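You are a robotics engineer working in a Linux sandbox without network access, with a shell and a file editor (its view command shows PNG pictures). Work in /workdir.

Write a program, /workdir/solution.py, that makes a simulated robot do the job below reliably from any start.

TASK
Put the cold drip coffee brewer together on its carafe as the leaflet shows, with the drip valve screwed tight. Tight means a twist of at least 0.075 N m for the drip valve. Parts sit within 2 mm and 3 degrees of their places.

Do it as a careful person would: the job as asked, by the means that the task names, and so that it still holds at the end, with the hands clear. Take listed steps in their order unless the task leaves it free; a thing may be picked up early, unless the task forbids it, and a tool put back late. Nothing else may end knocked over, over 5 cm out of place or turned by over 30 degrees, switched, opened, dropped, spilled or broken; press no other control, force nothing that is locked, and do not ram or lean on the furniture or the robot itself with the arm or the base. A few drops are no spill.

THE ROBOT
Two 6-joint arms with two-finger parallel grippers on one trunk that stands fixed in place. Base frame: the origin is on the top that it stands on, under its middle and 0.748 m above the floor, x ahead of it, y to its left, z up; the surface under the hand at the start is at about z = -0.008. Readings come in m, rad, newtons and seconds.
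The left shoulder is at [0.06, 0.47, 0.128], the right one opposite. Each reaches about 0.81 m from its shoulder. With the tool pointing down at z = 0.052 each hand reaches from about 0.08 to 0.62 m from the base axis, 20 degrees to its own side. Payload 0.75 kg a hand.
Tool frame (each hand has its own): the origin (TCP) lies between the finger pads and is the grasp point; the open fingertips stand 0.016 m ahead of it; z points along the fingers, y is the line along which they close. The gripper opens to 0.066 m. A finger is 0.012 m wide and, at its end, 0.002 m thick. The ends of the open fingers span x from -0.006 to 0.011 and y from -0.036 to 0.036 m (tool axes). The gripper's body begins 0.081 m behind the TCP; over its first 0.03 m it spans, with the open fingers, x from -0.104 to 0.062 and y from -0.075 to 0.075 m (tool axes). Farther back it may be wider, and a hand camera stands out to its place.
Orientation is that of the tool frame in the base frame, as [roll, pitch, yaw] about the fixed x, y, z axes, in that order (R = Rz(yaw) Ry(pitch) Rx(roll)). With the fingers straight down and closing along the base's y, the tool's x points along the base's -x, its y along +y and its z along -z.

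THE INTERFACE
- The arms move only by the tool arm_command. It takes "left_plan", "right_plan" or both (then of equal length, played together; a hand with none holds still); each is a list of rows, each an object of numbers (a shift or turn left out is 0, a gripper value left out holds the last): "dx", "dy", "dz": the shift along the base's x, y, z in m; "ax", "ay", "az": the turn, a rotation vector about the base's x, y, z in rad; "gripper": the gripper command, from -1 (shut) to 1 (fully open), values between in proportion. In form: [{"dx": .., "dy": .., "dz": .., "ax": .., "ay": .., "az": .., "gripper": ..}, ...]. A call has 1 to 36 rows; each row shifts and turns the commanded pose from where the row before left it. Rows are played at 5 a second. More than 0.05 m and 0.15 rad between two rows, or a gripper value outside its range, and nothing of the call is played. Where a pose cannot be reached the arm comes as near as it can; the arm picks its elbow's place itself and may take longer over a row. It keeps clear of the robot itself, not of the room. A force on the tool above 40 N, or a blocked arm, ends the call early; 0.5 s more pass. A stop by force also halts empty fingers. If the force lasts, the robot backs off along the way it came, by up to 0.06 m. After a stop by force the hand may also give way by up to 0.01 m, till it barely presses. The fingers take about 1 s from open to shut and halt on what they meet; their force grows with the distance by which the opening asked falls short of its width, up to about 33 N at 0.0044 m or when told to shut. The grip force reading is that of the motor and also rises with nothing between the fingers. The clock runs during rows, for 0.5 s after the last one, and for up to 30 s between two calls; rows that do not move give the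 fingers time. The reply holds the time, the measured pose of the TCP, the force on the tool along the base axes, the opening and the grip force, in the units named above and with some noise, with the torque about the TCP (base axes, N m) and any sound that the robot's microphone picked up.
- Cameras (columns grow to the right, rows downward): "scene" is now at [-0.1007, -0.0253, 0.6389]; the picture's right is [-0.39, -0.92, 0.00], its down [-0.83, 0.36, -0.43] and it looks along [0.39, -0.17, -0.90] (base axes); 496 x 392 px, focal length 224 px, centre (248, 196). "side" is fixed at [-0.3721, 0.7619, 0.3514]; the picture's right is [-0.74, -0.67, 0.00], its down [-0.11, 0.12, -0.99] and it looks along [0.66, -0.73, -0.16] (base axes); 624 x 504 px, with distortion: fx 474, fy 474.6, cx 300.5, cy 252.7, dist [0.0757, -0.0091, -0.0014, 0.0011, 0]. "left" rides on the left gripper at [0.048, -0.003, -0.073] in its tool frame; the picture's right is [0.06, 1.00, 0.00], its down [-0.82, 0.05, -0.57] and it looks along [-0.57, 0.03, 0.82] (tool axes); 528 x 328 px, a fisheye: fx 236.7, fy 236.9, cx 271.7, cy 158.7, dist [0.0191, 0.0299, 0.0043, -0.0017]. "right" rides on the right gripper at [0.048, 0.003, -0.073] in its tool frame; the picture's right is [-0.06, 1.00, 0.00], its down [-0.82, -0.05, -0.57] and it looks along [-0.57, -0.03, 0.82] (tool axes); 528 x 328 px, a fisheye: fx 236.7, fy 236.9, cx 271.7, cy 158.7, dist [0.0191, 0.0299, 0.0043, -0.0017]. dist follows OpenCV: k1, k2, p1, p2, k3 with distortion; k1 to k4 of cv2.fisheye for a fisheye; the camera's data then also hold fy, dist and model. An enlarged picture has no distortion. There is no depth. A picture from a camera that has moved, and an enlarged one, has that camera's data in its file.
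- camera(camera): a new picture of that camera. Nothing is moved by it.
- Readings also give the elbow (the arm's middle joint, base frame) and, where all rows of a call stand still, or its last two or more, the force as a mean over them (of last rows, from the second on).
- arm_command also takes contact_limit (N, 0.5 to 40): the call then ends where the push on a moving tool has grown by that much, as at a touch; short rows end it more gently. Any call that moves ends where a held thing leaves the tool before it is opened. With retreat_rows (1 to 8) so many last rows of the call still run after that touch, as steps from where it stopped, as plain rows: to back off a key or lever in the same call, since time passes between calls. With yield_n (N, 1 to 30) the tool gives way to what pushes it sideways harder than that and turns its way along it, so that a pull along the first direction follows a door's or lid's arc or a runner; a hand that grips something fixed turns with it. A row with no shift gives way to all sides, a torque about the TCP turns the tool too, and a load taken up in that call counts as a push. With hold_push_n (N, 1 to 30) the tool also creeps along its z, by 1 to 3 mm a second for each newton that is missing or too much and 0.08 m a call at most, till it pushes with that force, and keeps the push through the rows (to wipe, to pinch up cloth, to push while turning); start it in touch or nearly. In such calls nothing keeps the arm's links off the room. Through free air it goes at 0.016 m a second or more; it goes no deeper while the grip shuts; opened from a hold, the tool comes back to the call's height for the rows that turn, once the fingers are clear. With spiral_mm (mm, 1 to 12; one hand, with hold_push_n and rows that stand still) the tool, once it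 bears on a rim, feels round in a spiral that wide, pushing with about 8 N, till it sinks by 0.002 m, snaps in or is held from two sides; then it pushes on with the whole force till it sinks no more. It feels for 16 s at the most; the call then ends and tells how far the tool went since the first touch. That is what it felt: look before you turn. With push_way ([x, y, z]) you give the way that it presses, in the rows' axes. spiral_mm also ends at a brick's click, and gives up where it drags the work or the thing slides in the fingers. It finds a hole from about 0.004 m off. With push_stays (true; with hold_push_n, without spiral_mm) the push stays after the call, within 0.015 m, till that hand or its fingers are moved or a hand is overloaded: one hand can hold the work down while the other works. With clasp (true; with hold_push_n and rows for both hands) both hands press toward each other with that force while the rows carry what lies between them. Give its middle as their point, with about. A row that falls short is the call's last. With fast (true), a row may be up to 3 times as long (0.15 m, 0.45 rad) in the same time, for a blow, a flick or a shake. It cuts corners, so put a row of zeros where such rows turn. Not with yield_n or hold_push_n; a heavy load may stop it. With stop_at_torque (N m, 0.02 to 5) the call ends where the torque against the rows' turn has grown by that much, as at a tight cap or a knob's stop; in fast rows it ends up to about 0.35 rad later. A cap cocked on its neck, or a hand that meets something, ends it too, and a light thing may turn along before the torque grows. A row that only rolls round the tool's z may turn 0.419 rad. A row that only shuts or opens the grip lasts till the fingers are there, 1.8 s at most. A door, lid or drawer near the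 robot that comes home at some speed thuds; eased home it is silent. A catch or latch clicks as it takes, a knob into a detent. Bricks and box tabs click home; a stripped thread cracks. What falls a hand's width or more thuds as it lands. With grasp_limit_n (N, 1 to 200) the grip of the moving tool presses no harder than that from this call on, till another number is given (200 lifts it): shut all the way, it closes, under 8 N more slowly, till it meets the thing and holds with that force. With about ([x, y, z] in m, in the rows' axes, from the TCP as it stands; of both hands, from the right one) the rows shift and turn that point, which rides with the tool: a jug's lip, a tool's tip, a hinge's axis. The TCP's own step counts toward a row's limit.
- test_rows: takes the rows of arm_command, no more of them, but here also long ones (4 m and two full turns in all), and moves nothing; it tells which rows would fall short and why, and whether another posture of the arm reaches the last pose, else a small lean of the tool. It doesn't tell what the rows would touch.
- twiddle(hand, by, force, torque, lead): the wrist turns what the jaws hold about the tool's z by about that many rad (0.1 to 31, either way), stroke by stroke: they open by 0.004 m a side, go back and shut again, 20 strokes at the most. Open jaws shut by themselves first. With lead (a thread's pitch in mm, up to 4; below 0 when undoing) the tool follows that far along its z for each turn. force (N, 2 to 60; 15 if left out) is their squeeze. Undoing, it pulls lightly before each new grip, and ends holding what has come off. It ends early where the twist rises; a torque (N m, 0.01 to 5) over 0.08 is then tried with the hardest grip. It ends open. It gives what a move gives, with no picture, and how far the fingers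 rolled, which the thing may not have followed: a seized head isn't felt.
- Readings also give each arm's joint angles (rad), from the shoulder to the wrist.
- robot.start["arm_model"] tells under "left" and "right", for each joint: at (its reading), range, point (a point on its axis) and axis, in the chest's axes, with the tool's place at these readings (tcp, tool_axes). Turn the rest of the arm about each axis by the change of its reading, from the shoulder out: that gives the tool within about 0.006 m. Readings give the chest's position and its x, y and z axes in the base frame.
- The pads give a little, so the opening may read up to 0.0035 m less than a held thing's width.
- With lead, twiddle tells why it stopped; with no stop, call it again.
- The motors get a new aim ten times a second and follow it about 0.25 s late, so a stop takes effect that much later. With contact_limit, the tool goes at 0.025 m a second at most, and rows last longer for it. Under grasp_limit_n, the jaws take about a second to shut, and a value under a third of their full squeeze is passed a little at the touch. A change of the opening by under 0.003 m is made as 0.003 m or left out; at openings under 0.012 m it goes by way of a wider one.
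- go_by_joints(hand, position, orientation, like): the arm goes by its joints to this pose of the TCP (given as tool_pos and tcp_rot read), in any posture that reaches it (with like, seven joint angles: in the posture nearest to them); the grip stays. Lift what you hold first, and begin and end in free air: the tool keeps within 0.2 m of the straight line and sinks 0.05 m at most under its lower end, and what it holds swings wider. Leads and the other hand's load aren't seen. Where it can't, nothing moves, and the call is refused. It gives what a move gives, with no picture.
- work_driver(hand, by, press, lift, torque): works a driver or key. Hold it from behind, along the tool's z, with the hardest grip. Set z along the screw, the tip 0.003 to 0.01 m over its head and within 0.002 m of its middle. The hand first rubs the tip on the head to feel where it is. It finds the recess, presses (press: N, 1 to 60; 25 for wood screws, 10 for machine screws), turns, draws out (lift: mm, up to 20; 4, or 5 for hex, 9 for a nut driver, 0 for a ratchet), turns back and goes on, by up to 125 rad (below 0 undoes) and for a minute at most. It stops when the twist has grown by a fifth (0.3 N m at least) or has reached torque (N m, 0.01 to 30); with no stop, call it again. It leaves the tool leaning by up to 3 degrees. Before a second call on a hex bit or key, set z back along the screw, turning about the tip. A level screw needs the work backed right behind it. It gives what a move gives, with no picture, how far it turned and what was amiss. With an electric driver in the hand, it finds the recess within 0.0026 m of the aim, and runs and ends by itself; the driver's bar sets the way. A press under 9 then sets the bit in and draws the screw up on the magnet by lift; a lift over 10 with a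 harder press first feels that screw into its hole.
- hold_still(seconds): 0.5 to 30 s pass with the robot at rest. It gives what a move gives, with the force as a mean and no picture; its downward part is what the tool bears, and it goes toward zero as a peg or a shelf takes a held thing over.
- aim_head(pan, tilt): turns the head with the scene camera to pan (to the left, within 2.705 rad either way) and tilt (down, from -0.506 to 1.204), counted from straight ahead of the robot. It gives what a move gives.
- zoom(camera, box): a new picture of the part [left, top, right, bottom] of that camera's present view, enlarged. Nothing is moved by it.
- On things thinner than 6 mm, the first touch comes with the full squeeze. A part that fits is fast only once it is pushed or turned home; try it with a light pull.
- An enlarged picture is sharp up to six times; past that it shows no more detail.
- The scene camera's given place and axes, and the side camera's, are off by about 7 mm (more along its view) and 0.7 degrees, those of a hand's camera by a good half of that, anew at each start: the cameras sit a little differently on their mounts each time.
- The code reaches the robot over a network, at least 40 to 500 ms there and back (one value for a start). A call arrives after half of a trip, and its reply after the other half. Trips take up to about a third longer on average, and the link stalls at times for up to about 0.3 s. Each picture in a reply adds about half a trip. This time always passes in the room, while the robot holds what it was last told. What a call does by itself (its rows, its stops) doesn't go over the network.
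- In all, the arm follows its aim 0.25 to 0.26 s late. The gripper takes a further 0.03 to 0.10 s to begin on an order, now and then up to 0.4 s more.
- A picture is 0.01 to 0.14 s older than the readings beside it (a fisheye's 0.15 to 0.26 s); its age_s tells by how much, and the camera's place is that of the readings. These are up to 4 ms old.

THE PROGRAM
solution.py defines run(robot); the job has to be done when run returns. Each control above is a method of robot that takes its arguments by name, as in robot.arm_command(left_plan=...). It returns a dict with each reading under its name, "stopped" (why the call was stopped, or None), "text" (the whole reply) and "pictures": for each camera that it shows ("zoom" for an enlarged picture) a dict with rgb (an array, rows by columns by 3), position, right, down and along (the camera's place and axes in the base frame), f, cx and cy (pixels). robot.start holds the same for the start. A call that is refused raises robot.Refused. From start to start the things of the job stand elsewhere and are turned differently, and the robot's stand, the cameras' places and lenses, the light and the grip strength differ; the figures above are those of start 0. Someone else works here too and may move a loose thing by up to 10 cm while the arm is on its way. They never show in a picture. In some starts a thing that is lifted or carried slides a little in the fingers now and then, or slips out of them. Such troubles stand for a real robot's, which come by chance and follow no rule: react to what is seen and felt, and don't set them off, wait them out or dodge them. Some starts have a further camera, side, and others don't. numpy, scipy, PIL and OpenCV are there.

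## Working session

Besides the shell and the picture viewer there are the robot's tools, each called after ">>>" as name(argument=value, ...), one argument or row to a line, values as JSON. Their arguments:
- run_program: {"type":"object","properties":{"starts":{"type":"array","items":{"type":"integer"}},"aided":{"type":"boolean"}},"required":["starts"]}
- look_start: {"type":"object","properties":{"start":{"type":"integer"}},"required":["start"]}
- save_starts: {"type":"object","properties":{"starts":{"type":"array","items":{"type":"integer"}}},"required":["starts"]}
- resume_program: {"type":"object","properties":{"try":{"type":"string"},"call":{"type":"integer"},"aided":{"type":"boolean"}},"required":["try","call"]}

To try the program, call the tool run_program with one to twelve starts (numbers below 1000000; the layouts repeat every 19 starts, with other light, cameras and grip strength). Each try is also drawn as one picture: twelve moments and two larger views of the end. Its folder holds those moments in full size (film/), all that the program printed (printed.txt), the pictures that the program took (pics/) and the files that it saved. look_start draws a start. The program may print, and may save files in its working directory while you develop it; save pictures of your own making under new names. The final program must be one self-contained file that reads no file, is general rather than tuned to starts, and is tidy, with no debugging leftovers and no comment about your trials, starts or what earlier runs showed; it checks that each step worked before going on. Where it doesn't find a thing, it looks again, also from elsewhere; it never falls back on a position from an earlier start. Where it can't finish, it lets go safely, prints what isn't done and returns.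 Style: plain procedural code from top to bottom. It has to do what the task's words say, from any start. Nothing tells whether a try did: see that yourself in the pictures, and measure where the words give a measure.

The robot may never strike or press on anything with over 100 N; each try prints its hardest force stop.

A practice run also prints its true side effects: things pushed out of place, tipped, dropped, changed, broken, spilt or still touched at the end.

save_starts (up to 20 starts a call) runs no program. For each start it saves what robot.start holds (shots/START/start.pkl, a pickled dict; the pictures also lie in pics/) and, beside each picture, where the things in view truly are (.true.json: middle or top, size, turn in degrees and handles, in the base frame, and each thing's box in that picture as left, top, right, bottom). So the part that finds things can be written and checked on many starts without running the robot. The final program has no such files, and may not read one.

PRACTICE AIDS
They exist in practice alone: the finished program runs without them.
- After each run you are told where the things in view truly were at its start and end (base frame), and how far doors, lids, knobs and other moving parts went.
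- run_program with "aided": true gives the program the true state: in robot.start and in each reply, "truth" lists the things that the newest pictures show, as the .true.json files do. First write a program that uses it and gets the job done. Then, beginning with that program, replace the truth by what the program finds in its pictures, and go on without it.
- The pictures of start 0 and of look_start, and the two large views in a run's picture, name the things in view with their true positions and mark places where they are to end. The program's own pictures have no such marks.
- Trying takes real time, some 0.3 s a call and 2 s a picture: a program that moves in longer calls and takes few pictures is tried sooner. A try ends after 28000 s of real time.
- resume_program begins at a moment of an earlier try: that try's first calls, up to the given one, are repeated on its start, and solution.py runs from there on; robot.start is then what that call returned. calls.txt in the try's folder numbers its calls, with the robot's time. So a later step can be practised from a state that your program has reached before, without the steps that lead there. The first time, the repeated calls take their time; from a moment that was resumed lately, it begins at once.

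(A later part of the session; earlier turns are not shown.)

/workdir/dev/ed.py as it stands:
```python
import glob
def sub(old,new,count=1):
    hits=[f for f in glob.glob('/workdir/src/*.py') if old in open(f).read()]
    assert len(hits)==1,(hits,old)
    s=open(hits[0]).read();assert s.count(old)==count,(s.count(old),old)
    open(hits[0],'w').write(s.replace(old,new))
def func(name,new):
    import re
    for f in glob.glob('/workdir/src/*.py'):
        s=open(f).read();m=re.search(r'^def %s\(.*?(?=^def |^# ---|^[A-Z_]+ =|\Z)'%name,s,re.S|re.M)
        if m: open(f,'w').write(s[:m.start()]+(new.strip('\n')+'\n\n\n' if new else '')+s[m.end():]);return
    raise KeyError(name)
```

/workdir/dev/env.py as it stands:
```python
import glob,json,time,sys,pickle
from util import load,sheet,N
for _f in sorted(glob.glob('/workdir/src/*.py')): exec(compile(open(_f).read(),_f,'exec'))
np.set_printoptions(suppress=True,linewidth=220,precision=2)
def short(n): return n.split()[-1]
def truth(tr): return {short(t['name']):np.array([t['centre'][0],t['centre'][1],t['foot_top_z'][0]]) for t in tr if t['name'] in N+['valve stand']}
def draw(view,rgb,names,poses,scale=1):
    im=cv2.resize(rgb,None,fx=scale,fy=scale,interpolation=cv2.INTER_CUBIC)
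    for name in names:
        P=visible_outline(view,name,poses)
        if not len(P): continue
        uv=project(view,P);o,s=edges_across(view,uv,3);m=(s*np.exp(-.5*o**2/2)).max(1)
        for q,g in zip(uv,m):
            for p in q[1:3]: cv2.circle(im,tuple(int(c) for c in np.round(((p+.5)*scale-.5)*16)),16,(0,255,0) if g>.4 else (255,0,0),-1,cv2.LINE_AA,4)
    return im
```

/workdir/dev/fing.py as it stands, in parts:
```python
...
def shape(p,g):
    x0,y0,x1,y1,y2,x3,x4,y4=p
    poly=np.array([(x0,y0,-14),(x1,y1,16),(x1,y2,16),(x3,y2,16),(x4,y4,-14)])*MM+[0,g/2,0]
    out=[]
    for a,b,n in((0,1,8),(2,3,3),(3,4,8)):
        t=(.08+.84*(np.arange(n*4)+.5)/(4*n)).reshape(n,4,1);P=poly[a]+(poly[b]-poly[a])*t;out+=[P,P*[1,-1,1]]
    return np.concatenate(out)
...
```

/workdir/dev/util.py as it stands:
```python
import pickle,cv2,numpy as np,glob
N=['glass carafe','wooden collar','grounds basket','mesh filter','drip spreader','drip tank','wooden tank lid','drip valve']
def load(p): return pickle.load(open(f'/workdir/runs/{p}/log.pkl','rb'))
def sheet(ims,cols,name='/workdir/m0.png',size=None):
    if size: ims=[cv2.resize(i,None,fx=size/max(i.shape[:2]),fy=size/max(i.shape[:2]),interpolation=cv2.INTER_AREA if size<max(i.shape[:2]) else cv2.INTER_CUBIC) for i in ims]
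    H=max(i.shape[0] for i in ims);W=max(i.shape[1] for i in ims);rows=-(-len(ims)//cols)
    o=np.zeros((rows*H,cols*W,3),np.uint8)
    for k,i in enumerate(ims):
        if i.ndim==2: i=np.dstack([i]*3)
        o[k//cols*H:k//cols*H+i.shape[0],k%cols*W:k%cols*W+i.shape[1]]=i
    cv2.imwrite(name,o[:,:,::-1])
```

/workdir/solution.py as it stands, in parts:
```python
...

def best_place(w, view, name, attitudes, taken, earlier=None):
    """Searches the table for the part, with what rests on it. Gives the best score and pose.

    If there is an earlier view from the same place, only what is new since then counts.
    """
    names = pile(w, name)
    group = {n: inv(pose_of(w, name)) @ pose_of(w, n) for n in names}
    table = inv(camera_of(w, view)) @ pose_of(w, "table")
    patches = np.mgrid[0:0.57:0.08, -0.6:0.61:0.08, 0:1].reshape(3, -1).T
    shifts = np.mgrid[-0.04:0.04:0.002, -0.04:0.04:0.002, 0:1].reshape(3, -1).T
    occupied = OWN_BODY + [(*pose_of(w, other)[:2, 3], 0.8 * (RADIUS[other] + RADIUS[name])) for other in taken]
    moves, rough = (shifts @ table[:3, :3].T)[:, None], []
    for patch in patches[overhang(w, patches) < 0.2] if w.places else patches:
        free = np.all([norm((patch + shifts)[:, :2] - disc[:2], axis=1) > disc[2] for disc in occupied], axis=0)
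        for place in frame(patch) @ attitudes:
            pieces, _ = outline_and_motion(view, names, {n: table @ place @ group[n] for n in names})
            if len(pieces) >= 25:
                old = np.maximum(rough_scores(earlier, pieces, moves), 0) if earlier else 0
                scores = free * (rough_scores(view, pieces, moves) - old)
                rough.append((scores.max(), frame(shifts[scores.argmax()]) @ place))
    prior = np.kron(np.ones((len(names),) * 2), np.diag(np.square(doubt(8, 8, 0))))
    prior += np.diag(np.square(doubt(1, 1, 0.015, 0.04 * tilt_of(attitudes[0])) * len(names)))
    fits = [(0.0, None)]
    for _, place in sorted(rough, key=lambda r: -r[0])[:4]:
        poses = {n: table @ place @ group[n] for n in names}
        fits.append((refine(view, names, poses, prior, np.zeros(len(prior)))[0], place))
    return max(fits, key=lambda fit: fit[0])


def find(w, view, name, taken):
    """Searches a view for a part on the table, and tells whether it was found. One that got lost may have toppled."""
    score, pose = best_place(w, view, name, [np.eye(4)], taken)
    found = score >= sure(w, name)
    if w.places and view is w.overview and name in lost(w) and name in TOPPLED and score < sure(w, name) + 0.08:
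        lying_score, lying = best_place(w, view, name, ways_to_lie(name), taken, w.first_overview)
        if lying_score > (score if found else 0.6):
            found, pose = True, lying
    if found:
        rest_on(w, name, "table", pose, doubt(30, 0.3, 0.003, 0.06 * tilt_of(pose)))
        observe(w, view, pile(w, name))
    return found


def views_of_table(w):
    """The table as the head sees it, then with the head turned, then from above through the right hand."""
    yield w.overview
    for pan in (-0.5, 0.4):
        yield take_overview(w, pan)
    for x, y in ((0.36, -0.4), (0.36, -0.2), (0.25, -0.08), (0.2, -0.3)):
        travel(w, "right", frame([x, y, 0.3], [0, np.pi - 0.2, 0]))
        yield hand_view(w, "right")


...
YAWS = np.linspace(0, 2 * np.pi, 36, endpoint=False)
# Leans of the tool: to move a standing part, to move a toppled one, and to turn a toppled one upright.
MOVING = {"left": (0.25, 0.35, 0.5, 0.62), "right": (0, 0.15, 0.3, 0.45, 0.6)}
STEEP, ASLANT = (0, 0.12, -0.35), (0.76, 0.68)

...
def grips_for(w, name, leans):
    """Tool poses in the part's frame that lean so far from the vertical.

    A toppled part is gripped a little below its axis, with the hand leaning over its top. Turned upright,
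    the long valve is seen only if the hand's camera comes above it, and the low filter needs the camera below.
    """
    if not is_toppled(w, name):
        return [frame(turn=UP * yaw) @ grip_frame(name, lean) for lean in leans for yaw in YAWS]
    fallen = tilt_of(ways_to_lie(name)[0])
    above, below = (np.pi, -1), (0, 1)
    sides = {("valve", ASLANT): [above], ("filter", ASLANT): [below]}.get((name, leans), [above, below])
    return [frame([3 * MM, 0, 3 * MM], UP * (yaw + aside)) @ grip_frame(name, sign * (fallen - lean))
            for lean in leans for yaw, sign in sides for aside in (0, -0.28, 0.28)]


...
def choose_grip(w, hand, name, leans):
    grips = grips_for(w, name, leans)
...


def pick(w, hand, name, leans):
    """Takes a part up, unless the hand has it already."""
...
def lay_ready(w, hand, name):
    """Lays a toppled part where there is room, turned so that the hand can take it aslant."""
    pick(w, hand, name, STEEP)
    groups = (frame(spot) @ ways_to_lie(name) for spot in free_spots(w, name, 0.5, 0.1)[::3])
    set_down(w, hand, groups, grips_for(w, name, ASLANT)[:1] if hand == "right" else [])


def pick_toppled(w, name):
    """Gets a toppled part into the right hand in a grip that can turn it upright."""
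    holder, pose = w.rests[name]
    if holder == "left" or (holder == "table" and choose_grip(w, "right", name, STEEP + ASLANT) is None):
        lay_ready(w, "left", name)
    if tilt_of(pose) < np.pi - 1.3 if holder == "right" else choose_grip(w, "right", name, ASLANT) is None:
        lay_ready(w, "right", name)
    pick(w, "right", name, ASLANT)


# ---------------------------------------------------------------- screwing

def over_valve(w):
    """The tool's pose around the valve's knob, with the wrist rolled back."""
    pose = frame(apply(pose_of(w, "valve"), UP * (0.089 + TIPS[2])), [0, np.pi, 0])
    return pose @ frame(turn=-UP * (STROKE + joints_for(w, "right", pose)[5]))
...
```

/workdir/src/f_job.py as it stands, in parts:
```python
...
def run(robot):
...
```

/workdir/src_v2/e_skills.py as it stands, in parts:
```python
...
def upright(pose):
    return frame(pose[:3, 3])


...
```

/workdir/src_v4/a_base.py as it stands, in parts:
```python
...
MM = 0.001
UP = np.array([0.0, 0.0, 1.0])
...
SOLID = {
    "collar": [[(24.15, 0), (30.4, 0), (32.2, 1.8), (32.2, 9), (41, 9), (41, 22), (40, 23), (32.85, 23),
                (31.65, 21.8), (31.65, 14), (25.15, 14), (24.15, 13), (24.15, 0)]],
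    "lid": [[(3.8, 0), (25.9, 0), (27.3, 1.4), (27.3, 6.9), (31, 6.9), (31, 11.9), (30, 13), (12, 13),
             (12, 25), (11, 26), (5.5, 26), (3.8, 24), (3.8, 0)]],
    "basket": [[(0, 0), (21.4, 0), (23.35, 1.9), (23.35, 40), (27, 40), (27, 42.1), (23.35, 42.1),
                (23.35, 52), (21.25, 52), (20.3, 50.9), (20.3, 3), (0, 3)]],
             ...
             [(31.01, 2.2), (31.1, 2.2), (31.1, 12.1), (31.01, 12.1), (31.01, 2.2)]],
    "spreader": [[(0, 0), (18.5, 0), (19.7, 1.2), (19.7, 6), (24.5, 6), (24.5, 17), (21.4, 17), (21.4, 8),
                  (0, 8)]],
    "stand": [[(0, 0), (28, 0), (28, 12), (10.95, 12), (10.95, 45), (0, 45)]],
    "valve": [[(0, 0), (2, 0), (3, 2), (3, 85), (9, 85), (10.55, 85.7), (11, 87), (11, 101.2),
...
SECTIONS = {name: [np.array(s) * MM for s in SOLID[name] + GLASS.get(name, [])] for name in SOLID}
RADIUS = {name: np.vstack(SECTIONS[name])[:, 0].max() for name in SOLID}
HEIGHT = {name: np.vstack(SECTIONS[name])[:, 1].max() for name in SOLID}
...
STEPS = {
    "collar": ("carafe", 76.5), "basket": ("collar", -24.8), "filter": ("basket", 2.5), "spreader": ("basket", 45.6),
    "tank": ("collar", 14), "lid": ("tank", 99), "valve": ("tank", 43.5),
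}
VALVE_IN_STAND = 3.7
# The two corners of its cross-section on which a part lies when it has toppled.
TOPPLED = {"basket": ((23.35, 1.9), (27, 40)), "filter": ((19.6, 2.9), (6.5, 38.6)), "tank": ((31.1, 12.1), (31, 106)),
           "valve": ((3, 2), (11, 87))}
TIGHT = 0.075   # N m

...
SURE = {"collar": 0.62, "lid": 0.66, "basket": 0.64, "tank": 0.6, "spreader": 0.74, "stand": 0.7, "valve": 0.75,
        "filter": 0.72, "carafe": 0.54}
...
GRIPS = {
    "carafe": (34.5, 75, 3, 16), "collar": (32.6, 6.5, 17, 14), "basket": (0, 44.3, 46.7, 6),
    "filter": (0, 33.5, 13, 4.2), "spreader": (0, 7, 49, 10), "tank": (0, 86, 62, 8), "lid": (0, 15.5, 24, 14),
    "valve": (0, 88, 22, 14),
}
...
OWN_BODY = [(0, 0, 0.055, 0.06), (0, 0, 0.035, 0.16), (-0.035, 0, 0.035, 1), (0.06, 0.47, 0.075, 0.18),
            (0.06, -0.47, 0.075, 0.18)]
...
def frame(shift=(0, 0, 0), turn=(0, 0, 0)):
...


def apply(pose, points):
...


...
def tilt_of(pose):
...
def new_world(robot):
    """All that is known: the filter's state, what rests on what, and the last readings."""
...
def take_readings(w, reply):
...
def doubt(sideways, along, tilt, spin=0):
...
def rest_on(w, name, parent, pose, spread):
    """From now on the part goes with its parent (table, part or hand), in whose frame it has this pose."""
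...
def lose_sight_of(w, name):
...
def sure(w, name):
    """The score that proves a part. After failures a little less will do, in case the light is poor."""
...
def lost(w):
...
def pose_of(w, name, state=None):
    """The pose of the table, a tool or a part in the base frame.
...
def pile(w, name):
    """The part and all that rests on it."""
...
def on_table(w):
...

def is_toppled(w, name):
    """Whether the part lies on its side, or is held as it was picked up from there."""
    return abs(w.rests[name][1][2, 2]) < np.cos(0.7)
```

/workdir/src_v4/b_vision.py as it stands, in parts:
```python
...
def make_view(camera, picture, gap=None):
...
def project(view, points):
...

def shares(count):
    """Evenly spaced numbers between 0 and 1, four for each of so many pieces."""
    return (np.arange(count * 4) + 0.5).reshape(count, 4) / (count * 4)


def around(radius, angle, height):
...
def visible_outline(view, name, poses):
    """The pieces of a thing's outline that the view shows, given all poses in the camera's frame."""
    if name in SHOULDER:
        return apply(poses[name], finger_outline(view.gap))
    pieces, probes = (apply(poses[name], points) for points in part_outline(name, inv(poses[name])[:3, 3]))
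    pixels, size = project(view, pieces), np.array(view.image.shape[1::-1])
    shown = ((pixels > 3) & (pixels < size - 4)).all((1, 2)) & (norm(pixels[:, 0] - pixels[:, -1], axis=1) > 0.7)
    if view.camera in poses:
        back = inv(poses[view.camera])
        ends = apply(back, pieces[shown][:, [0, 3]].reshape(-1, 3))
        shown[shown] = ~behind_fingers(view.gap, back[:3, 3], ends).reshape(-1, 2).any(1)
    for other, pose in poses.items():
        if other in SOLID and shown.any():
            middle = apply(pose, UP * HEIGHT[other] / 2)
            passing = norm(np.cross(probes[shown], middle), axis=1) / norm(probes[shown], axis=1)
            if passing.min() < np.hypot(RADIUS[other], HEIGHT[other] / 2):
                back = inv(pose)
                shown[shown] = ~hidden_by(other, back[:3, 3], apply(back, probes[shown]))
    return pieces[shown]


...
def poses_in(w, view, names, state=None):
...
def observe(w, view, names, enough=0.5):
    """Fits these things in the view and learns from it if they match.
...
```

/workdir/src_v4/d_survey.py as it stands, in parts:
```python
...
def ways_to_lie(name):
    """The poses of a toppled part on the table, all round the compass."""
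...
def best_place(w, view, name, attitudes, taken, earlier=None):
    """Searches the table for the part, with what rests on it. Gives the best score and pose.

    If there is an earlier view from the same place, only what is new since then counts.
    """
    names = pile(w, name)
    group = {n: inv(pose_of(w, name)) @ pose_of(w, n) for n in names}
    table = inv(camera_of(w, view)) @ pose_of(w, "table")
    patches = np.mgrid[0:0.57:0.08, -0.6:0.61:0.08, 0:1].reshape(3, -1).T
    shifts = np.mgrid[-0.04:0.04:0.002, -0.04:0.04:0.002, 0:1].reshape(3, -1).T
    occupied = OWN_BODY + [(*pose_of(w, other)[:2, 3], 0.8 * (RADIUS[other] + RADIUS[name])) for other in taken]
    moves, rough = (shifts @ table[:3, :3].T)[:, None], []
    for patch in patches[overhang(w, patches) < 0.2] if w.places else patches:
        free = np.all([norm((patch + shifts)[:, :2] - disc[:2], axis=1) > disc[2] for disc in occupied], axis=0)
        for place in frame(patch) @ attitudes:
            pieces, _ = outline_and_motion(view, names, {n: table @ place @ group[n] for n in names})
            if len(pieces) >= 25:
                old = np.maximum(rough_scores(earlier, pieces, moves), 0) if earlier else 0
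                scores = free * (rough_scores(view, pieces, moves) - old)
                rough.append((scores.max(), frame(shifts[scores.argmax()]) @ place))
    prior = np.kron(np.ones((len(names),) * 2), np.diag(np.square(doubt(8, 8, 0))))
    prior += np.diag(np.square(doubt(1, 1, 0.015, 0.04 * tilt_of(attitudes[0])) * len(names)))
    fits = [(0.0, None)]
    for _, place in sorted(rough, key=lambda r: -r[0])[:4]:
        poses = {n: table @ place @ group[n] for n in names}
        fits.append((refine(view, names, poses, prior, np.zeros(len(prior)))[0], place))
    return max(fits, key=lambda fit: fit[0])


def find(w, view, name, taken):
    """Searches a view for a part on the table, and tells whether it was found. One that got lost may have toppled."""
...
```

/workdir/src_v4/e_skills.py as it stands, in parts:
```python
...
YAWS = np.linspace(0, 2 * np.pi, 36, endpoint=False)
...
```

```bash
cd /workdir/dev && ls ../shots | head -30 | tr '\n' ' '; nproc; cat > off.py <<'P'
from env import *
import os
from PIL import Image
def zooms(run):
    d=glob.glob('/workdir/runs/%s'%run)[0]
    z=[int(l.split()[0]) for l in open(d+'/calls.txt') if l.split()[3]=='zoom']
    pics=sorted(glob.glob(d+'/pics/*_zoom.png'),key=lambda f:int(os.path.basename(f).split('_')[0]))
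    return dict(zip(z,pics))
def pic(f): return {**json.load(open(f[:-4]+'.json')),'rgb':np.array(Image.open(f).convert('RGB'))}
def overview(run,call):
    Z=zooms(run);T=[pic(Z[c]) for c in range(call+1,call+13)]
    rgb=np.vstack([np.hstack([t['rgb'] for t in T[i:i+4]]) for i in (0,4,8)])
    return make_view('scene',{**T[0],'rgb':rgb}),rgb
def blank():
    return new_world(SimpleNamespace(start=pickle.load(open('/workdir/shots/0/start.pkl','rb'))))
if __name__=='__main__':
    w=blank();w.overview,rgb=overview(sys.argv[1],int(sys.argv[2]));w.first_overview=w.overview;seen=[]
    for n in on_table(w):
        s,p=best_place(w,w.overview,n,[np.eye(4)],seen)
        ok=find(w,w.overview,n,seen)
        if ok: seen.append(n)
        print(n,'%.2f'%s,SURE[n],pose_of(w,n)[:3,3]*1000,ok)
    im=draw(w.overview,rgb,list(SOLID),poses_in(w,w.overview,list(SOLID)))
    Image.fromarray(im).resize((1400,830)).save('/tmp/o.png')
P
python3 off.py 039_start61 5
```

```text
0 1 10 11 12 13 14 15 16 17 18 2 3 4 5 6 7 8 9 2
collar 0.78 0.62 [ 187.35 -260.66  -10.91] True
lid 0.81 0.66 [ 422.12 -295.27  -11.01] True
basket 0.78 0.64 [156.02  56.02 -10.56] True
tank 0.78 0.6 [362.29 -90.   -10.89] True
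spreader 0.86 0.74 [265.96  43.4  -10.93] True
stand 0.90 0.7 [ 295.72 -277.08  -11.41] True
filter 0.94 0.72 [417.51   5.82 -11.51] True
carafe 0.63 0.54 [ -24.  -632.   -11.5] True
```

View /tmp/o.png

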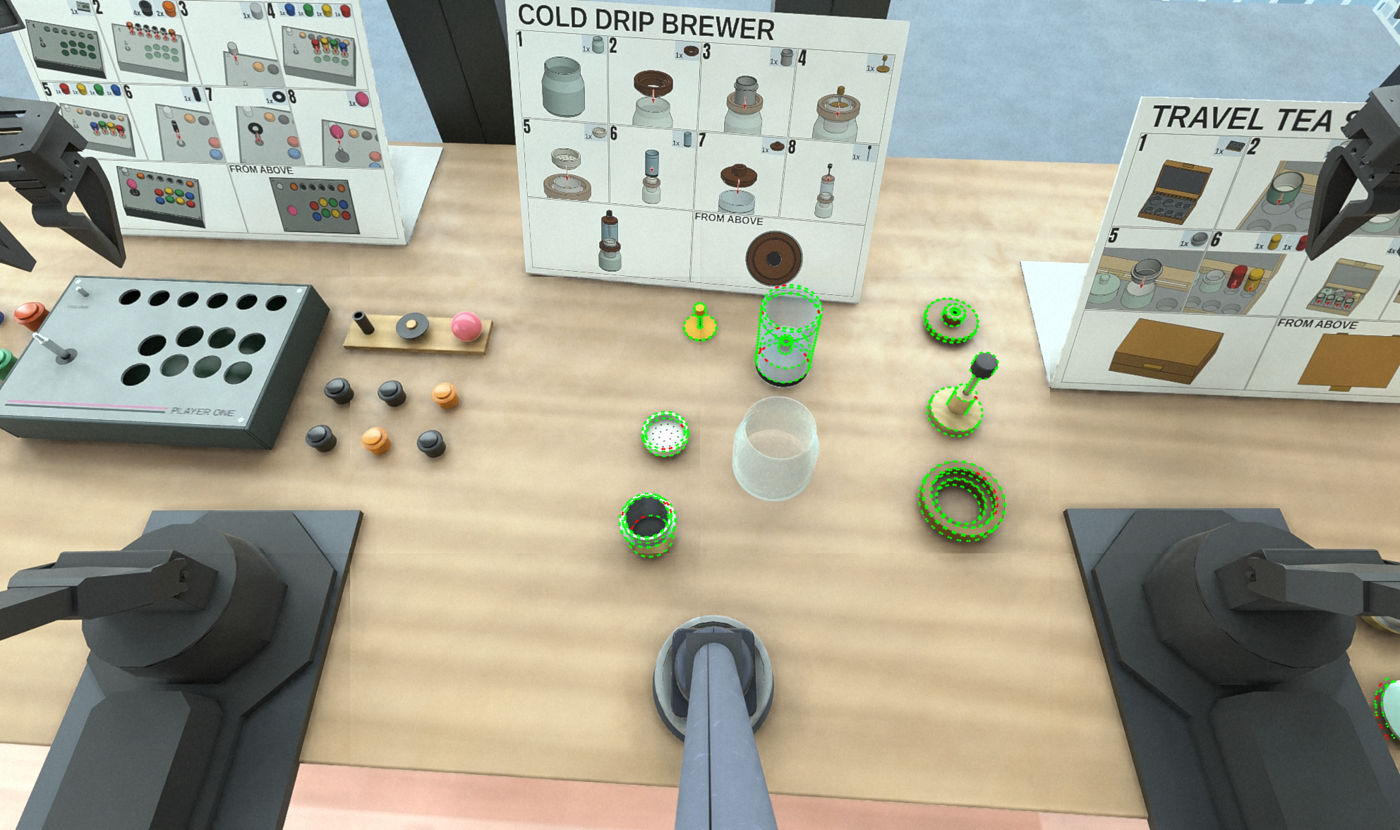

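```bash
cd /workdir && cmp solution.py final_v4.py && diff -r src src_v4 && echo clean; ls runs | sed 's/_start.*//' | uniq -c | tr '\n' ' '; cat dev/x2.py dev/d.sh dev/drop.py; cat dev/truth2.json | python3 -c "
import json,sys
T=json.load(sys.stdin)
for k,t in T.items():
    if 'leaf' in k: print(k,t)"
```

```text
clean
      1 002       1 003       3 004       3 005       1 006       1 007       1 008       3 009       1 010       1 011       1 012       1 013       1 014       1 015       1 016       1 017       1 018       2 019       1 020       2 021       4 022       6 023      11 024      12 025       1 026       1 027       1 028       1 029       1 030       1 031      12 032       4 033      12 034       1 035       1 036       1 037       1 038      12 039 
def screw_in(w):
    f=open('x.txt','w');arm=w.arms['right']
    travel(w,'right',raised(over_valve(w),.03))
    for _ in range(3): look(w,'right','carafe');screw_stroke(w,12,.2)
    settle(w,'right',over_valve(w));set_gap(w,'right',0)
    at_ease=np.where(levers(arm.q),arm.q+lag_of(arm,arm.q).mean(0),arm.order)
    send(w,'right',[at_ease+levers(arm.q)*13/STIFFNESS],.008)
    roll(w,2.8,.16)
    for a in [.04]*16+[-.04]*14:
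        roll(w,a,.015);print('%.2f tw %.2f'%(arm.q[5],arm.twist),*_rel().split()[1:4:2],end=' | ',file=f,flush=True)
    send(w,'right',[np.r_[at_ease[:5],arm.q[5]]],.008);set_gap(w,'right',.042)
    raise GiveUp('test over')
screw_in.__name__='g'
cd /workdir; (echo "RESUME=$1;DROP=$2;STOP=$3;SEED=${4:-0}"; cat src/*.py dev/tail0.py dev/tail.py dev/drop.py) > solution.py; python -m py_compile solution.py

_put=put_on
def put_on(w,parent,rise):
    n=w.arms['right'].held
    if n in DROP:
        DROP.remove(n);rg=np.random.default_rng(SEED+len(DROP));g=present_grip(w,'right');pts=hand_points(w,'right',.066)
        for _ in range(3000):
            P=frame([rg.uniform(.15,.4),rg.uniform(-.3,.05),0],UP*rg.uniform(0,7))@frame(turn=[0,rg.choice([-1,1])*(1.2 if n in ('filter','basket') else .85),0])@frame(turn=-UP*np.arctan2(-g[0,1],g[1,1]))
            P=raised(P,pose_of(w,'table')[2,3]+RADIUS[n]+.025)
            c=apply(P,UP*HEIGHT[n]/2)
            if overhang(w,[c])[0]<-.02 and clearance(c[None]-UP,obstacles(w))>.075 and best_choice(w,'right',[[P@g]],pts,[]) is not None: break
        travel(w,'right',P@g);lift(w,'right',-.012);set_gap(w,'right',.066);note_loss(w,w.arms['right']);lift(w,'right',.05);raise Again('test drop')
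    return _put(w,parent,rise)
_kt2=keep_trying
def keep_trying(w,step,*a):
    if (a[:1] or ('screw',))[0]==STOP and not RESUME: raise GiveUp('test over')
    return _kt2(w,step,*a)
```

```bash
cd /workdir/dev && python3 - <<'P'
import json,numpy as np
from util import N
np.set_printoptions(precision=3,suppress=True)
allp=[]
for i in range(19):
    T=json.load(open(f'truth{i}.json'))
    P=np.array([T[n]['centre'][:2] for n in N if n in T]);allp.append(P)
A=np.vstack(allp);print(A.min(0),A.max(0))
P
cat mock.py | head -80
```

```text
[ 0.027 -0.466] [0.478 0.238]
import env
from env import *
G=vars(env)
def leafdist(P,t):
    a=np.radians(t['yaw']);d=P-np.r_[t['centre'][:2],t['foot_top_z'][0]];u=abs(d[:,0]*np.cos(a)+d[:,1]*np.sin(a));v=abs(-d[:,0]*np.sin(a)+d[:,1]*np.cos(a));s=t['size']
    if 'leaf' in t['name']: return np.maximum(np.maximum(u-s[0]/2,d[:,2]-s[2]),(v-.0965*(1-d[:,2]/.265))*.94).min()
    return np.maximum(np.maximum(u-s[0]/2,v-s[1]/2),d[:,2]-s[2]).min()
def sim(i,jit=0,seed=0,V=0,fall=None):
    S=pickle.load(open(f'/workdir/shots/{i}/start.pkl','rb'));TT=json.load(open(f'truth{i}.json'));T=truth(TT.values());rg=np.random.default_rng(seed)
    other=[t for k,t in TT.items() if k not in N+['valve stand']];ev=[];worst={};st=SimpleNamespace(name=None,first=True)
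    T.setdefault('stand',T.get('valve'))
    if len(T)<9: return print(i,'incomplete',set(SOLID)-set(T))
    if jit:
        n=rg.choice([k for k in T if k not in('valve','stand')])
        for _ in range(99):
            p=T[n]+around(rg.uniform(.04,.1),rg.uniform(0,7),0)
            if all(norm((p-T[k])[:2])>RADIUS[n]+RADIUS[k]+.015 for k in T if k!=n) and norm(p[:2])>.12 and .03<p[0]<.47 and all(leafdist(p[None],t)>RADIUS[n]+.01 for t in other): T[n]=p;ev.append(f'{n}->{p[:2].round(2)}');break
    def note(k,v):
        if v<worst.get(k,(9,))[0]: worst[k]=(round(v*1000)/1000,st.name)
    def drive(w,h,path,**k):
        a=w.arms[h];pts=hand_points(w,h,a.gap);lim=np.array([3,1.8,3.1,1.55,2.19,2.96])
        for q0,q1 in zip([a.q,*path],path):
            if any(abs(q1)>lim) or q1[1]>1.22 or norm(wrist_of(h,forward(h,q1)))>.595: ev.append(f'LIM {st.name} {q1.round(2)}')
            if abs(q1-q0).max()>1: ev.append(f'JUMP {st.name} {(q1-q0).round(1)}')
            P=apply(forward(h,q1),pts);note('-z',-forward(h,q1)[2,3])
            for t in other: note(t['name'].split()[0] if 'leaf' in t['name'] else 'thing',leafdist(P,t))
        a.q=a.order=path[-1]
    def set_gap(w,h,g): w.arms[h].gap=min(g,FULL_GAP) or GRIPS[st.name][2]*MM
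    def look(w,h,*a): pass
    def survey(w):
        for h in w.arms: park(w,h)
        if st.first:
            for n in on_table(w): rest_on(w,n,'table',frame(T[n]*[1,1,0]),doubt(0,0,0))
            w.mean[w.slot['table']]=T['carafe'][2]
        st.first=False;w.places+=[pose_of(w,n)[:2,3] for n in on_table(w)];w.surveyed=True;st.seen=obstacles(w)[5:]
    def look_bare(w,spots,r):
        ok=np.array([all(leafdist(s[None],t)>r for t in other) for s in spots])
        for x,y,R,top in st.seen:
            for f in np.linspace(0,1,5): c=np.array([-.1,0])+(np.array([x,y])-[-.1,0])*.64/(.64-top*f);ok&=norm(spots[:,:2]-c,axis=1)>R+r
        return ok
    def pick(w,h,n,*a):
        st.name=n;O['pick'](w,h,n,*a);l=np.pi-tilt_of(pose_of(w,h));ev.append(f'{h[0]}:{n[:3]}'+(f'{l:.1f}'[1:] if l>.05 else ''))
    def fit_part(w,n):
        if n==fall and not hasattr(st,'fell'):
            st.fell=1;a=pose_of(w,n)[:3,3];b=pose_of(w,'carafe')[:3,3];A=ways_to_lie(n);ev.clear();worst.clear()
            for _ in range(999):
                p=(a+(b-a)*rg.uniform(0,.8)+rg.normal(0,.03,3))*[1,1,0];P=frame(p)@A[rg.integers(len(A))]
                pts=apply(P,np.linspace(0,HEIGHT[n],6)[:,None]*UP)*[1,1,0]-UP
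                if clearance(pts,obstacles(w,[n]))>RADIUS[n] and all(leafdist(pts*[1,1,0],t)>RADIUS[n] for t in other): break
            rest_on(w,n,'table',P,doubt(0,0,0));ev.append(f'{p[:2].round(2)} {np.degrees(np.arctan2(P[1,2],P[0,2])):.0f}')
        O['fit_part'](w,n)
        if n==fall: raise StopIteration
    def shift(w,h,n,*a):
        O['shift'](w,h,n,*a)
        if n=='carafe': ev.append(str(pose_of(w,n)[:2,3].round(2)))
    def screw_stroke(w,p): st.name='screw';G['settle'](w,'right',over_valve(w));return .1,1
    no=lambda *a,**k:None
    G.update(fit_part=fit_part,start_afresh=lambda w:O['start_afresh'](w) if st.first else 0,drive=drive,set_gap=set_gap,look=look,survey=survey,look_bare=look_bare,pick=pick,shift=shift,take_command=no,hand_view=no,observe=lambda *a:1,back_off=no,sits_right=lambda *a:1,screw_stroke=screw_stroke,check_brewer=no,print=lambda *a:ev.append(' '.join(map(str,a))) if 'not' in str(a).lower() else 0)
    try: G['run'](SimpleNamespace(start=S,Refused=KeyError,hold_still=None))
    except StopIteration: pass
    except GiveUp as e: ev.append(f'GIVEUP {st.name} {e}')
    bad=[e for e in ev if e[:3] in('GIV','LIM','JUM') or ' not ' in e.lower() or e[:3]=='Not'];near={k:v for k,v in worst.items() if v[0]<.015 and k!='-z' or v[0]<-.39}
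    if V or bad or near: print(i,seed,' '.join(dict.fromkeys(ev))[:230],near or '')
import os;F=os.environ.get('F');O=dict(G)
if __name__=='__main__':
    for s in range(int(sys.argv[1]),int(sys.argv[2])):
        for i in map(int,sys.argv[3:]) if sys.argv[3:] else range(19): sim(i,s>0 and not F,s*19+i if F else s,s==0,F)
```

```bash
cd /workdir/dev && python3 - <<'P'
from ed import *
sub('''def shares(count):''','''def in_picture(view, pixels):
    return ((pixels > 3) & (pixels < np.array(view.image.shape[1::-1]) - 4)).all(-1)


def shares(count):''')
sub('''    pixels, size = project(view, pieces), np.array(view.image.shape[1::-1])
    shown = ((pixels > 3) & (pixels < size - 4)).all((1, 2)) & (norm(pixels[:, 0] - pixels[:, -1], axis=1) > 0.7)
''','''    pixels = project(view, pieces)
    shown = in_picture(view, pixels).all(1) & (norm(pixels[:, 0] - pixels[:, -1], axis=1) > 0.7)
''')
sub('''    If there is an earlier view from the same place, only what is new since then counts.
''','''    Places on the picture's border are left out, since any round thing there would match the arc that shows.
    If there is an earlier view from the same place, only what is new since then counts.
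''')
sub('''        for place in frame(patch) @ attitudes:
''','''        footprint = apply(table, patch + around(RADIUS[name], YAWS[::3], HEIGHT[name] / 2))
        free &= in_picture(view, project(view, footprint + moves)).all(1)
        for place in frame(patch) @ attitudes if free.any() else []:
''')
P
cat > mar.py <<'P'
from off import *
import env
G=vars(env)
def one(run):
    i=int(run.split('start')[1])%19;T=truth(json.load(open(f'truth{i}.json')).values());T.setdefault('stand',T.get('valve'))
    call=[int(l.split()[0]) for l in open(f'/workdir/runs/{run}/calls.txt') if 'aim_head' in l][0]
    w=blank();w.overview,rgb=overview(run,call);w.first_overview=w.overview;seen=[];out={}
    own=list(OWN_BODY)
    for n in on_table(w):
        s,p=best_place(w,w.overview,n,[np.eye(4)],seen)
        G['OWN_BODY']=own+[(*p[:2,3],.04,0)]
        s2,p2=best_place(w,w.overview,n,[np.eye(4)],seen)
        G['OWN_BODY']=own
        rest_on(w,n,'table',p,doubt(30,.3,.003));observe(w,w.overview,pile(w,n));seen.append(n)
        out[n]=(s,s2,norm(p[:2,3]-T[n][:2]) if T.get(n) is not None else 0,p2[:2,3])
    return run,out
if __name__=='__main__':
    from multiprocessing import Pool
    runs=[os.path.basename(d) for k in sys.argv[1:] for d in sorted(glob.glob(f'/workdir/runs/{k}*'))]
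    R=dict(Pool(2).map(one,runs));pickle.dump(R,open('/tmp/mar.pkl','wb'))
    for n in R[runs[0]]:
        a=np.array([R[r][n][:3] for r in runs]);k=np.argsort(a[:,0]-a[:,1])[:3]
        print(n,SURE[n],'true',np.sort(a[:,0])[:3],'false',np.sort(a[:,1])[-3:],'wrong',[r for r in runs if R[r][n][2]>.04],'margin',[(runs[j][9:],round(a[j,0]-a[j,1],2),R[runs[j]][n][3].round(2).tolist()) for j in k])
P
export OMP_NUM_THREADS=1 OPENBLAS_NUM_THREADS=1; time python3 mar.py 032 034 039 025
```

```text
Still running in the background as job /tmp/bash_jobs.1000/296b5d84279e (pid 9082).
```

```bash
cat /tmp/bash_jobs.1000/296b5d84279e/stdout /tmp/bash_jobs.1000/296b5d84279e/stderr
```

```text
collar 0.62 true [0.77 0.78 0.78] false [0.47 0.47 0.47] wrong ['032_start40', '032_start43', '034_start43', '034_start50', '025_start24'] margin [('56', np.float64(0.31), [0.44, -0.11]), ('61', np.float64(0.33), [0.42, -0.11]), ('37', np.float64(0.33), [0.41, -0.1])]
lid 0.66 true [0.76 0.76 0.76] false [0.62 0.62 0.63] wrong ['032_start40', '032_start43', '034_start43', '034_start50', '025_start24'] margin [('29', np.float64(0.19), [0.25, 0.03]), ('39', np.float64(0.2), [0.39, -0.05]), ('45', np.float64(0.21), [0.38, -0.04])]
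basket 0.64 true [0.72 0.75 0.75] false [0.71 0.72 0.73] wrong ['032_start40', '032_start43', '034_start43', '034_start50', '025_start24'] margin [('63', np.float64(0.01), [0.21, 0.14]), ('44', np.float64(0.06), [0.21, 0.14]), ('55', np.float64(0.06), [0.39, -0.0])]
tank 0.6 true [0.75 0.76 0.76] false [0.46 0.47 0.48] wrong ['032_start40', '032_start43', '034_start43', '034_start50', '025_start24'] margin [('52', np.float64(0.34), [0.45, -0.25]), ('49', np.float64(0.34), [0.3, -0.08]), ('62', np.float64(0.35), [0.43, -0.2])]
spreader 0.74 true [0.84 0.85 0.86] false [0.57 0.59 0.62] wrong ['032_start40', '032_start43', '034_start43', '034_start50', '025_start24'] margin [('31', np.float64(0.29), [-0.02, -0.64]), ('38', np.float64(0.32), [0.54, -0.31]), ('61', np.float64(0.32), [0.5, -0.09])]
stand 0.7 true [0.85 0.86 0.87] false [0.5  0.51 0.52] wrong ['032_start40', '032_start43', '034_start43', '034_start50', '025_start24'] margin [('26', np.float64(0.4), [0.49, -0.64]), ('60', np.float64(0.4), [0.52, 0.49]), ('46', np.float64(0.4), [0.0, -0.63])]
filter 0.72 true [0.89 0.9  0.9 ] false [0.65 0.66 0.69] wrong ['032_start40', '032_start43', '034_start43', '034_start50', '025_start24'] margin [('65', np.float64(0.24), [0.41, -0.57]), ('62', np.float64(0.26), [0.44, 0.33]), ('52', np.float64(0.27), [0.38, -0.64])]
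carafe 0.54 true [0.55 0.57 0.58] false [0.43 0.43 0.44] wrong ['032_start40', '032_start43', '034_start43', '034_start50', '025_start24'] margin [('53', np.float64(0.16), [0.5, -0.22]), ('37', np.float64(0.19), [0.53, -0.63]), ('42', np.float64(0.2), [0.5, -0.02])]

real	9m42.760s
user	19m11.042s
sys	0m2.057s
```

```bash
cd /workdir/dev && export OMP_NUM_THREADS=1 OPENBLAS_NUM_THREADS=1; python3 - <<'P'
from off import *
R=pickle.load(open('/tmp/mar.pkl','rb'))
for r in ['032_start40','034_start43','034_start50','025_start24']: print(r,[round(float(v[2]),3) for v in R[r].values()],[round(float(v[0]),2) for v in R[r].values()])
for r in ['039_start63','032_start44','034_start55']:
    T=truth(json.load(open(f'truth{int(r[9:])%19}.json')).values());p=R[r]['basket'][3]
    print(r,min((round(float(norm(p-t[:2])),3),n) for n,t in T.items()))
from ed import *
sp='''    "spreader": [[(0, 0), (18.5, 0), (19.7, 1.2), (19.7, 6), (24.5, 6), (24.5, 17), (21.4, 17), (21.4, 8),
                  (0, 8)]],
'''
sub(sp,'')
sub('''    "basket": [[(0, 0), (21.4, 0)''',sp+'''    "basket": [[(0, 0), (21.4, 0)''')
P
python3 mar.py 039 032_start44 034_start55
```

```text
032_start40 [0.044, 0.043, 0.041, 0.042, 0.042, 0.041, 0.043, 0.044] [0.82, 0.81, 0.8, 0.84, 0.9, 0.91, 0.92, 0.66]
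034_start43 [0.097, 0.094, 0.092, 0.093, 0.093, 0.092, 0.094, 0.096] [0.79, 0.8, 0.76, 0.8, 0.88, 0.9, 0.9, 0.63]
034_start50 [0.072, 0.069, 0.073, 0.07, 0.071, 0.07, 0.073, 0.068] [0.78, 0.84, 0.8, 0.84, 0.91, 0.93, 0.94, 0.66]
025_start24 [0.105, 0.104, 0.098, 0.101, 0.102, 0.103, 0.103, 0.104] [0.8, 0.79, 0.75, 0.82, 0.88, 0.9, 0.9, 0.66]
039_start63 (0.018, 'spreader')
032_start44 (0.016, 'spreader')
034_start55 (0.025, 'spreader')
collar 0.62 true [0.78 0.79 0.79] false [0.46 0.46 0.47] wrong [] margin [('61', np.float64(0.33), [0.42, -0.11]), ('62', np.float64(0.34), [0.43, 0.04]), ('64', np.float64(0.38), [0.48, -0.27])]
lid 0.66 true [0.78 0.79 0.8 ] false [0.58 0.59 0.62] wrong [] margin [('59', np.float64(0.22), [0.35, 0.19]), ('58', np.float64(0.22), [0.38, -0.06]), ('64', np.float64(0.24), [0.38, -0.03])]
spreader 0.74 true [0.86 0.88 0.89] false [0.74 0.74 0.75] wrong [] margin [('61', np.float64(0.11), [0.17, 0.06]), ('59', np.float64(0.14), [0.48, 0.08]), ('57', np.float64(0.16), [0.32, -0.09])]
basket 0.64 true [0.72 0.75 0.76] false [0.54 0.63 0.64] wrong [] margin [('65', np.float64(0.14), [-0.0, -0.62]), ('68', np.float64(0.17), [0.02, -0.59]), ('63', np.float64(0.2), [0.5, -0.16])]
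tank 0.6 true [0.79 0.8  0.8 ] false [0.44 0.45 0.47] wrong [] margin [('62', np.float64(0.35), [0.43, -0.2]), ('61', np.float64(0.39), [0.44, -0.08]), ('57', np.float64(0.41), [0.46, -0.27])]
stand 0.7 true [0.85 0.89 0.89] false [0.48 0.48 0.49] wrong [] margin [('55', np.float64(0.41), [0.58, -0.24]), ('64', np.float64(0.41), [0.5, -0.63]), ('68', np.float64(0.42), [0.43, 0.4])]
filter 0.72 true [0.9  0.91 0.92] false [0.62 0.66 0.69] wrong [] margin [('65', np.float64(0.24), [0.41, -0.57]), ('62', np.float64(0.26), [0.44, 0.33]), ('66', np.float64(0.3), [0.58, 0.47])]
carafe 0.54 true [0.55 0.58 0.59] false [0.41 0.41 0.44] wrong [] margin [('63', np.float64(0.21), [0.35, 0.09]), ('55', np.float64(0.22), [0.55, -0.3]), ('59', np.float64(0.22), [0.59, -0.58])]
```

>>> save_starts(
  starts=[24,40,43,50],
)

```text
shots/24: start.pkl, pics/000_scene.true.json, pics/000_right.true.json, pics/000_left.true.json, pics/000_side.true.json
shots/40: start.pkl, pics/000_scene.true.json, pics/000_right.true.json, pics/000_left.true.json, pics/000_side.true.json
shots/43: start.pkl, pics/000_scene.true.json, pics/000_right.true.json, pics/000_left.true.json, pics/000_side.true.json
shots/50: start.pkl, pics/000_scene.true.json, pics/000_right.true.json, pics/000_left.true.json, pics/000_side.true.json
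```

```bash
cd /workdir/dev && export OMP_NUM_THREADS=1 OPENBLAS_NUM_THREADS=1; python3 - <<'P'
from off import *
for s in (24,40,43,50):
    tr=json.load(open(f'/workdir/shots/{s}/pics/000_scene.true.json'));tr=tr if isinstance(tr,list) else tr.get('things',list(tr.values())[0])
    A=truth(tr);B=truth(json.load(open(f'truth{s%19}.json')).values())
    print(s,[round(float(norm((A[n]-B[n])[:2])),3) for n in A if n in B])
P
cat > lean.py <<'P'
from off import *
run='039_start59'
w=blank();w.overview,rgb=overview(run,5);w.first_overview=w.overview;seen=[]
for n in on_table(w): find(w,w.overview,n,seen);seen.append(n)
w.places+=[pose_of(w,n)[:2,3] for n in seen]
w.overview,rgb=overview(run,354);lose_sight_of(w,'tank')
w.robot=None;pickle.dump((w,rgb),open('/tmp/w59.pkl','wb'))
name='tank'
def att(tilt):
    r0,z0=np.array(TOPPLED[name][0])*MM
    f=frame(turn=[0,tilt,0])@frame([-r0,0,-z0])
    return [frame(turn=UP*h)@f for h in np.arange(0,2*np.pi,0.014/HEIGHT[name]/np.sin(tilt))]
for label,A in [('up',[np.eye(4)]),('lie',ways_to_lie(name))]+[(t,att(t)) for t in (.15,.3,.45,.6,.75,.9)]:
    t=time.time();s,p=best_place(w,w.overview,name,A,['lid','stand'],w.first_overview)
    print(label,len(A),'%.2f'%s,p[:3,3]*1000,p[:3,2],'%.1fs'%(time.time()-t))
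P
python3 lean.py
```

```text
24 [0.1, 0.099, 0.099, 0.1, 0.099, 0.1, 0.1, 0.1]
40 [0.05, 0.05, 0.05, 0.05, 0.049, 0.05, 0.05, 0.05, 0.05]
43 [0.1, 0.099, 0.099, 0.1, 0.099, 0.099, 0.1, 0.1]
50 [0.07, 0.071, 0.07, 0.071, 0.07, 0.07, 0.071, 0.07]
up 1 0.46 [ 520. -232.    0.] [0. 0. 1.] 2.7s
lie 67 0.47 [ 494.46 -219.18   31.11] [ 0.91 -0.42 -0.  ] 141.5s
0.15 8 0.49 [ 530.73 -237.33   -7.32] [-0.13  0.07  0.99] 18.6s
0.3 15 0.50 [ 138.51 -258.22   -2.37] [-0.18  0.23  0.96] 32.6s
0.45 21 0.55 [ 156.53 -249.22    2.63] [-0.4   0.17  0.9 ] 41.8s
0.6 27 0.86 [ 500.53 -222.29    7.57] [ 0.51 -0.24  0.83] 50.1s
0.75 33 0.51 [ 163.18 -266.08   12.35] [-0.55  0.4   0.73] 62.1s
0.9 38 0.60 [ 489.27 -219.26   16.84] [ 0.73 -0.29  0.62] 80.8s
```

```bash
cd /workdir/dev && export OMP_NUM_THREADS=1 OPENBLAS_NUM_THREADS=1; python3 - <<'P'
from ed import *
sub('''# The two corners of its cross-section on which a part lies when it has toppled.
TOPPLED = {"basket": ((23.35, 1.9), (27, 40)), "filter": ((19.6, 2.9), (6.5, 38.6)), "tank": ((31.1, 12.1), (31, 106)),
           "valve": ((3, 2), (11, 87))}
''','''# The tilt (rad) of a part that lies on its side.
LYING = {"basket": 1.4753, "filter": 1.9225, "tank": 1.5719, "valve": 1.477}
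''')
func('ways_to_lie','''
def tilted_poses(name, tilts):
    """The poses of a part that touches the table with these tilts, all round the compass."""
    poses, step, middle = [], 0.01 / max(HEIGHT[name], RADIUS[name]), HEIGHT[name] / 2
    for tilt in tilts:
        height = max((np.vstack(SECTIONS[name]) - [0, middle]) @ [np.sin(tilt), -np.cos(tilt)])
        tilted = frame(UP * height, [0, tilt, 0]) @ frame(-UP * middle)
        poses += [frame(turn=UP * heading) @ tilted for heading in np.arange(0, 2 * np.pi, step / np.sin(tilt))]
    return poses
''')
sub('''def best_place(w, view, name, attitudes, taken, earlier=None):
    """Searches the table for the part, with what rests on it. Gives the best score and pose.
''','''def best_place(w, view, name, attitudes, taken, earlier=None, near=None):
    """Searches the table, or only near a pose, for the part with what rests on it. Gives the best score and pose.
''')
sub('''    shifts = np.mgrid[-0.04''','''    if near is not None:
        patches = patches[norm((patches - apply(near, UP * HEIGHT[name] / 2))[:, :2], axis=1) < 0.09]
    shifts = np.mgrid[-0.04''')
sub('''np.square(doubt(1, 1, 0.015, 0.04 * tilt_of(attitudes[0])) * len(names)))''','''np.square(own_doubt * len(names)))''')
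sub('''    prior = np.kron(''','''    own_doubt = doubt(1, 1, 0.015, 0.04 * tilt_of(attitudes[0])) if near is None else doubt(1, 3, 0.05, 0.05)
    prior = np.kron(''')
func('find','''
def find(w, view, name, taken):
    """Searches a view for a part on the table, and tells whether it was found.

    One that got lost may also lie on its side or be propped up by something.
    """
    score, guess = best_place(w, view, name, [np.eye(4)], taken)
    found = (guess, doubt(30, 0.3, 0.003)) if score >= sure(w, name) else None
    if w.places and view is w.overview and name in lost(w) and name in GRIPS:
        if name in LYING and score < sure(w, name) + 0.08:
            other, guess = best_place(w, view, name, tilted_poses(name, [LYING[name]]), taken, w.first_overview)
            if other > (score if found else 0.6):
                score, found = other, (guess, doubt(30, 0.3, 0.003, 0.1))
        if score < sure(w, name) + 0.08 and guess is not None:
            attitudes = tilted_poses(name, np.arange(0.2, LYING.get(name, 0.8) - 0.15, 0.1))
            other, guess = best_place(w, view, name, attitudes, taken, w.first_overview, guess)
            if other > max(score if found else 0, sure(w, name)) + 0.05:
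                found = guess, doubt(30, 4, 0.05, 0.05)
    if found:
        rest_on(w, name, "table", *found)
        observe(w, view, pile(w, name))
    return bool(found)
''')
func('is_toppled','''
def is_toppled(w, name):
    """Whether the part does not stand upright, or is held as it was picked up from there."""
    parent, pose = w.rests[name]
    return abs(pose[2, 2]) < np.cos(0.1 if parent == "table" else 0.7)


def is_propped(w, name):
    """Whether the part leans on something, neither standing nor lying."""
    return name in on_table(w) and 0.1 < tilt_of(w.rests[name][1]) < LYING.get(name, np.pi) - 0.1
''')
sub('''# Leans of the tool: to move a standing part, to move a toppled one, and to turn a toppled one upright.
''','''# Leans of the tool: to move a standing part, to move a lying one, to turn that upright, and to keep off a prop.
''')
sub('STEEP, ASLANT = (0, 0.12, -0.35), (0.76, 0.68)','STEEP, ASLANT, AWAY = (0, 0.12, -0.35), (0.76, 0.68), (-0.25, -0.35)')
sub('''    fallen = tilt_of(ways_to_lie(name)[0])
''','''    fallen = tilt_of(pose_of(w, name)) if is_propped(w, name) else LYING[name]
''')
sub('''    sides = {("valve", ASLANT): [above], ("filter", ASLANT): [below]}.get((name, leans), [above, below])
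''','''    sides = [above, below] if leans == STEEP else {"valve": [above], "filter": [below]}.get(name, [above, below])
''')
sub('frame(spot) @ ways_to_lie(name) for','frame(spot) @ tilted_poses(name, [LYING[name]]) for')
func('pick_toppled','''
def pick_toppled(w, name):
    """Gets a toppled part into the right hand in a grip that can turn it upright."""
    if is_propped(w, name):
        pick(w, "right", name, AWAY)
    if name not in LYING:
        return
    holder, pose = w.rests[name]
    if holder == "left" or (holder == "table" and choose_grip(w, "right", name, STEEP + ASLANT) is None):
        lay_ready(w, "left", name)
    steepest = LYING[name] - 0.4
    if np.pi - tilt_of(pose) > steepest if holder == "right" else choose_grip(w, "right", name, ASLANT) is None:
        lay_ready(w, "right", name)
    pick(w, "right", name, ASLANT)
''')
P
grep -n "TOPPLED\|ways_to_lie" ../src/*.py; tail -12 ../src/a_base.py
cat > r59.py <<'P'

import json as _js,glob as _gl,os as _os
from PIL import Image as _Im
def _ov(run,call):
    d='/workdir/runs/'+run
    z=[int(l.split()[0]) for l in open(d+'/calls.txt') if l.split()[3]=='zoom']
    Z=dict(zip(z,sorted(_gl.glob(d+'/pics/*_zoom.png'),key=lambda f:int(_os.path.basename(f).split('_')[0]))))
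    T=[{**_js.load(open(Z[c][:-4]+'.json')),'rgb':np.array(_Im.open(Z[c]).convert('RGB'))} for c in range(call+1,call+13)]
    return make_view('scene',{**T[0],'rgb':np.vstack([np.hstack([t['rgb'] for t in T[i:i+4]]) for i in (0,4,8)])})
_nw=new_world
def new_world(robot):
    now=robot.start;robot.start=_pk.load(open('/workdir/shots/59/start.pkl','rb'));w=_nw(robot);take_readings(w,now);_W[0]=w
    w.overview=w.first_overview=_ov('039_start59',5);seen=[]
    for n in on_table(w): find(w,w.overview,n,seen);seen.append(n)
    w.places+=[pose_of(w,n)[:2,3] for n in seen]
    for n in list(STEPS)[:4]: rest_on(w,n,STEPS[n][0],frame(UP*STEPS[n][1]*MM),doubt(.7,1,.01))
    lose_sight_of(w,'carafe');lose_sight_of(w,'tank');return w
_kt2=keep_trying
def keep_trying(w,step,*a):
    if a and a[0] in list(STEPS)[:4]: return
    return _kt2(w,step,*a)
P
cd /workdir; cat src/*.py dev/tail0.py dev/tail.py dev/r59.py > solution.py; python3 -m py_compile solution.py; cat dev/t.sh
```

```text
def is_toppled(w, name):
    """Whether the part does not stand upright, or is held as it was picked up from there."""
    parent, pose = w.rests[name]
    return abs(pose[2, 2]) < np.cos(0.1 if parent == "table" else 0.7)


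def is_propped(w, name):
    """Whether the part leans on something, neither standing nor lying."""
    return name in on_table(w) and 0.1 < tilt_of(w.rests[name][1]) < LYING.get(name, np.pi) - 0.1


# t.sh RUN [from [to]] : trace without side observations
awk -v a=${2:-0} -v b=${3:-99999} '$1>=a&&$1<=b' /workdir/runs/$1*/trace.txt | grep -v 'obs [a-z+]* [01]\.[0-9]* d\|set_gap [1-9]' | sed 's/  */ /g; s/-0\.0\b/0/g; s/ 0\.0\b/ 0/g' | cut -c1-140
```

>>> save_starts(
  starts=[59],
)

```text
shots/59: start.pkl, pics/000_scene.true.json, pics/000_right.true.json, pics/000_left.true.json, pics/000_side.true.json
```

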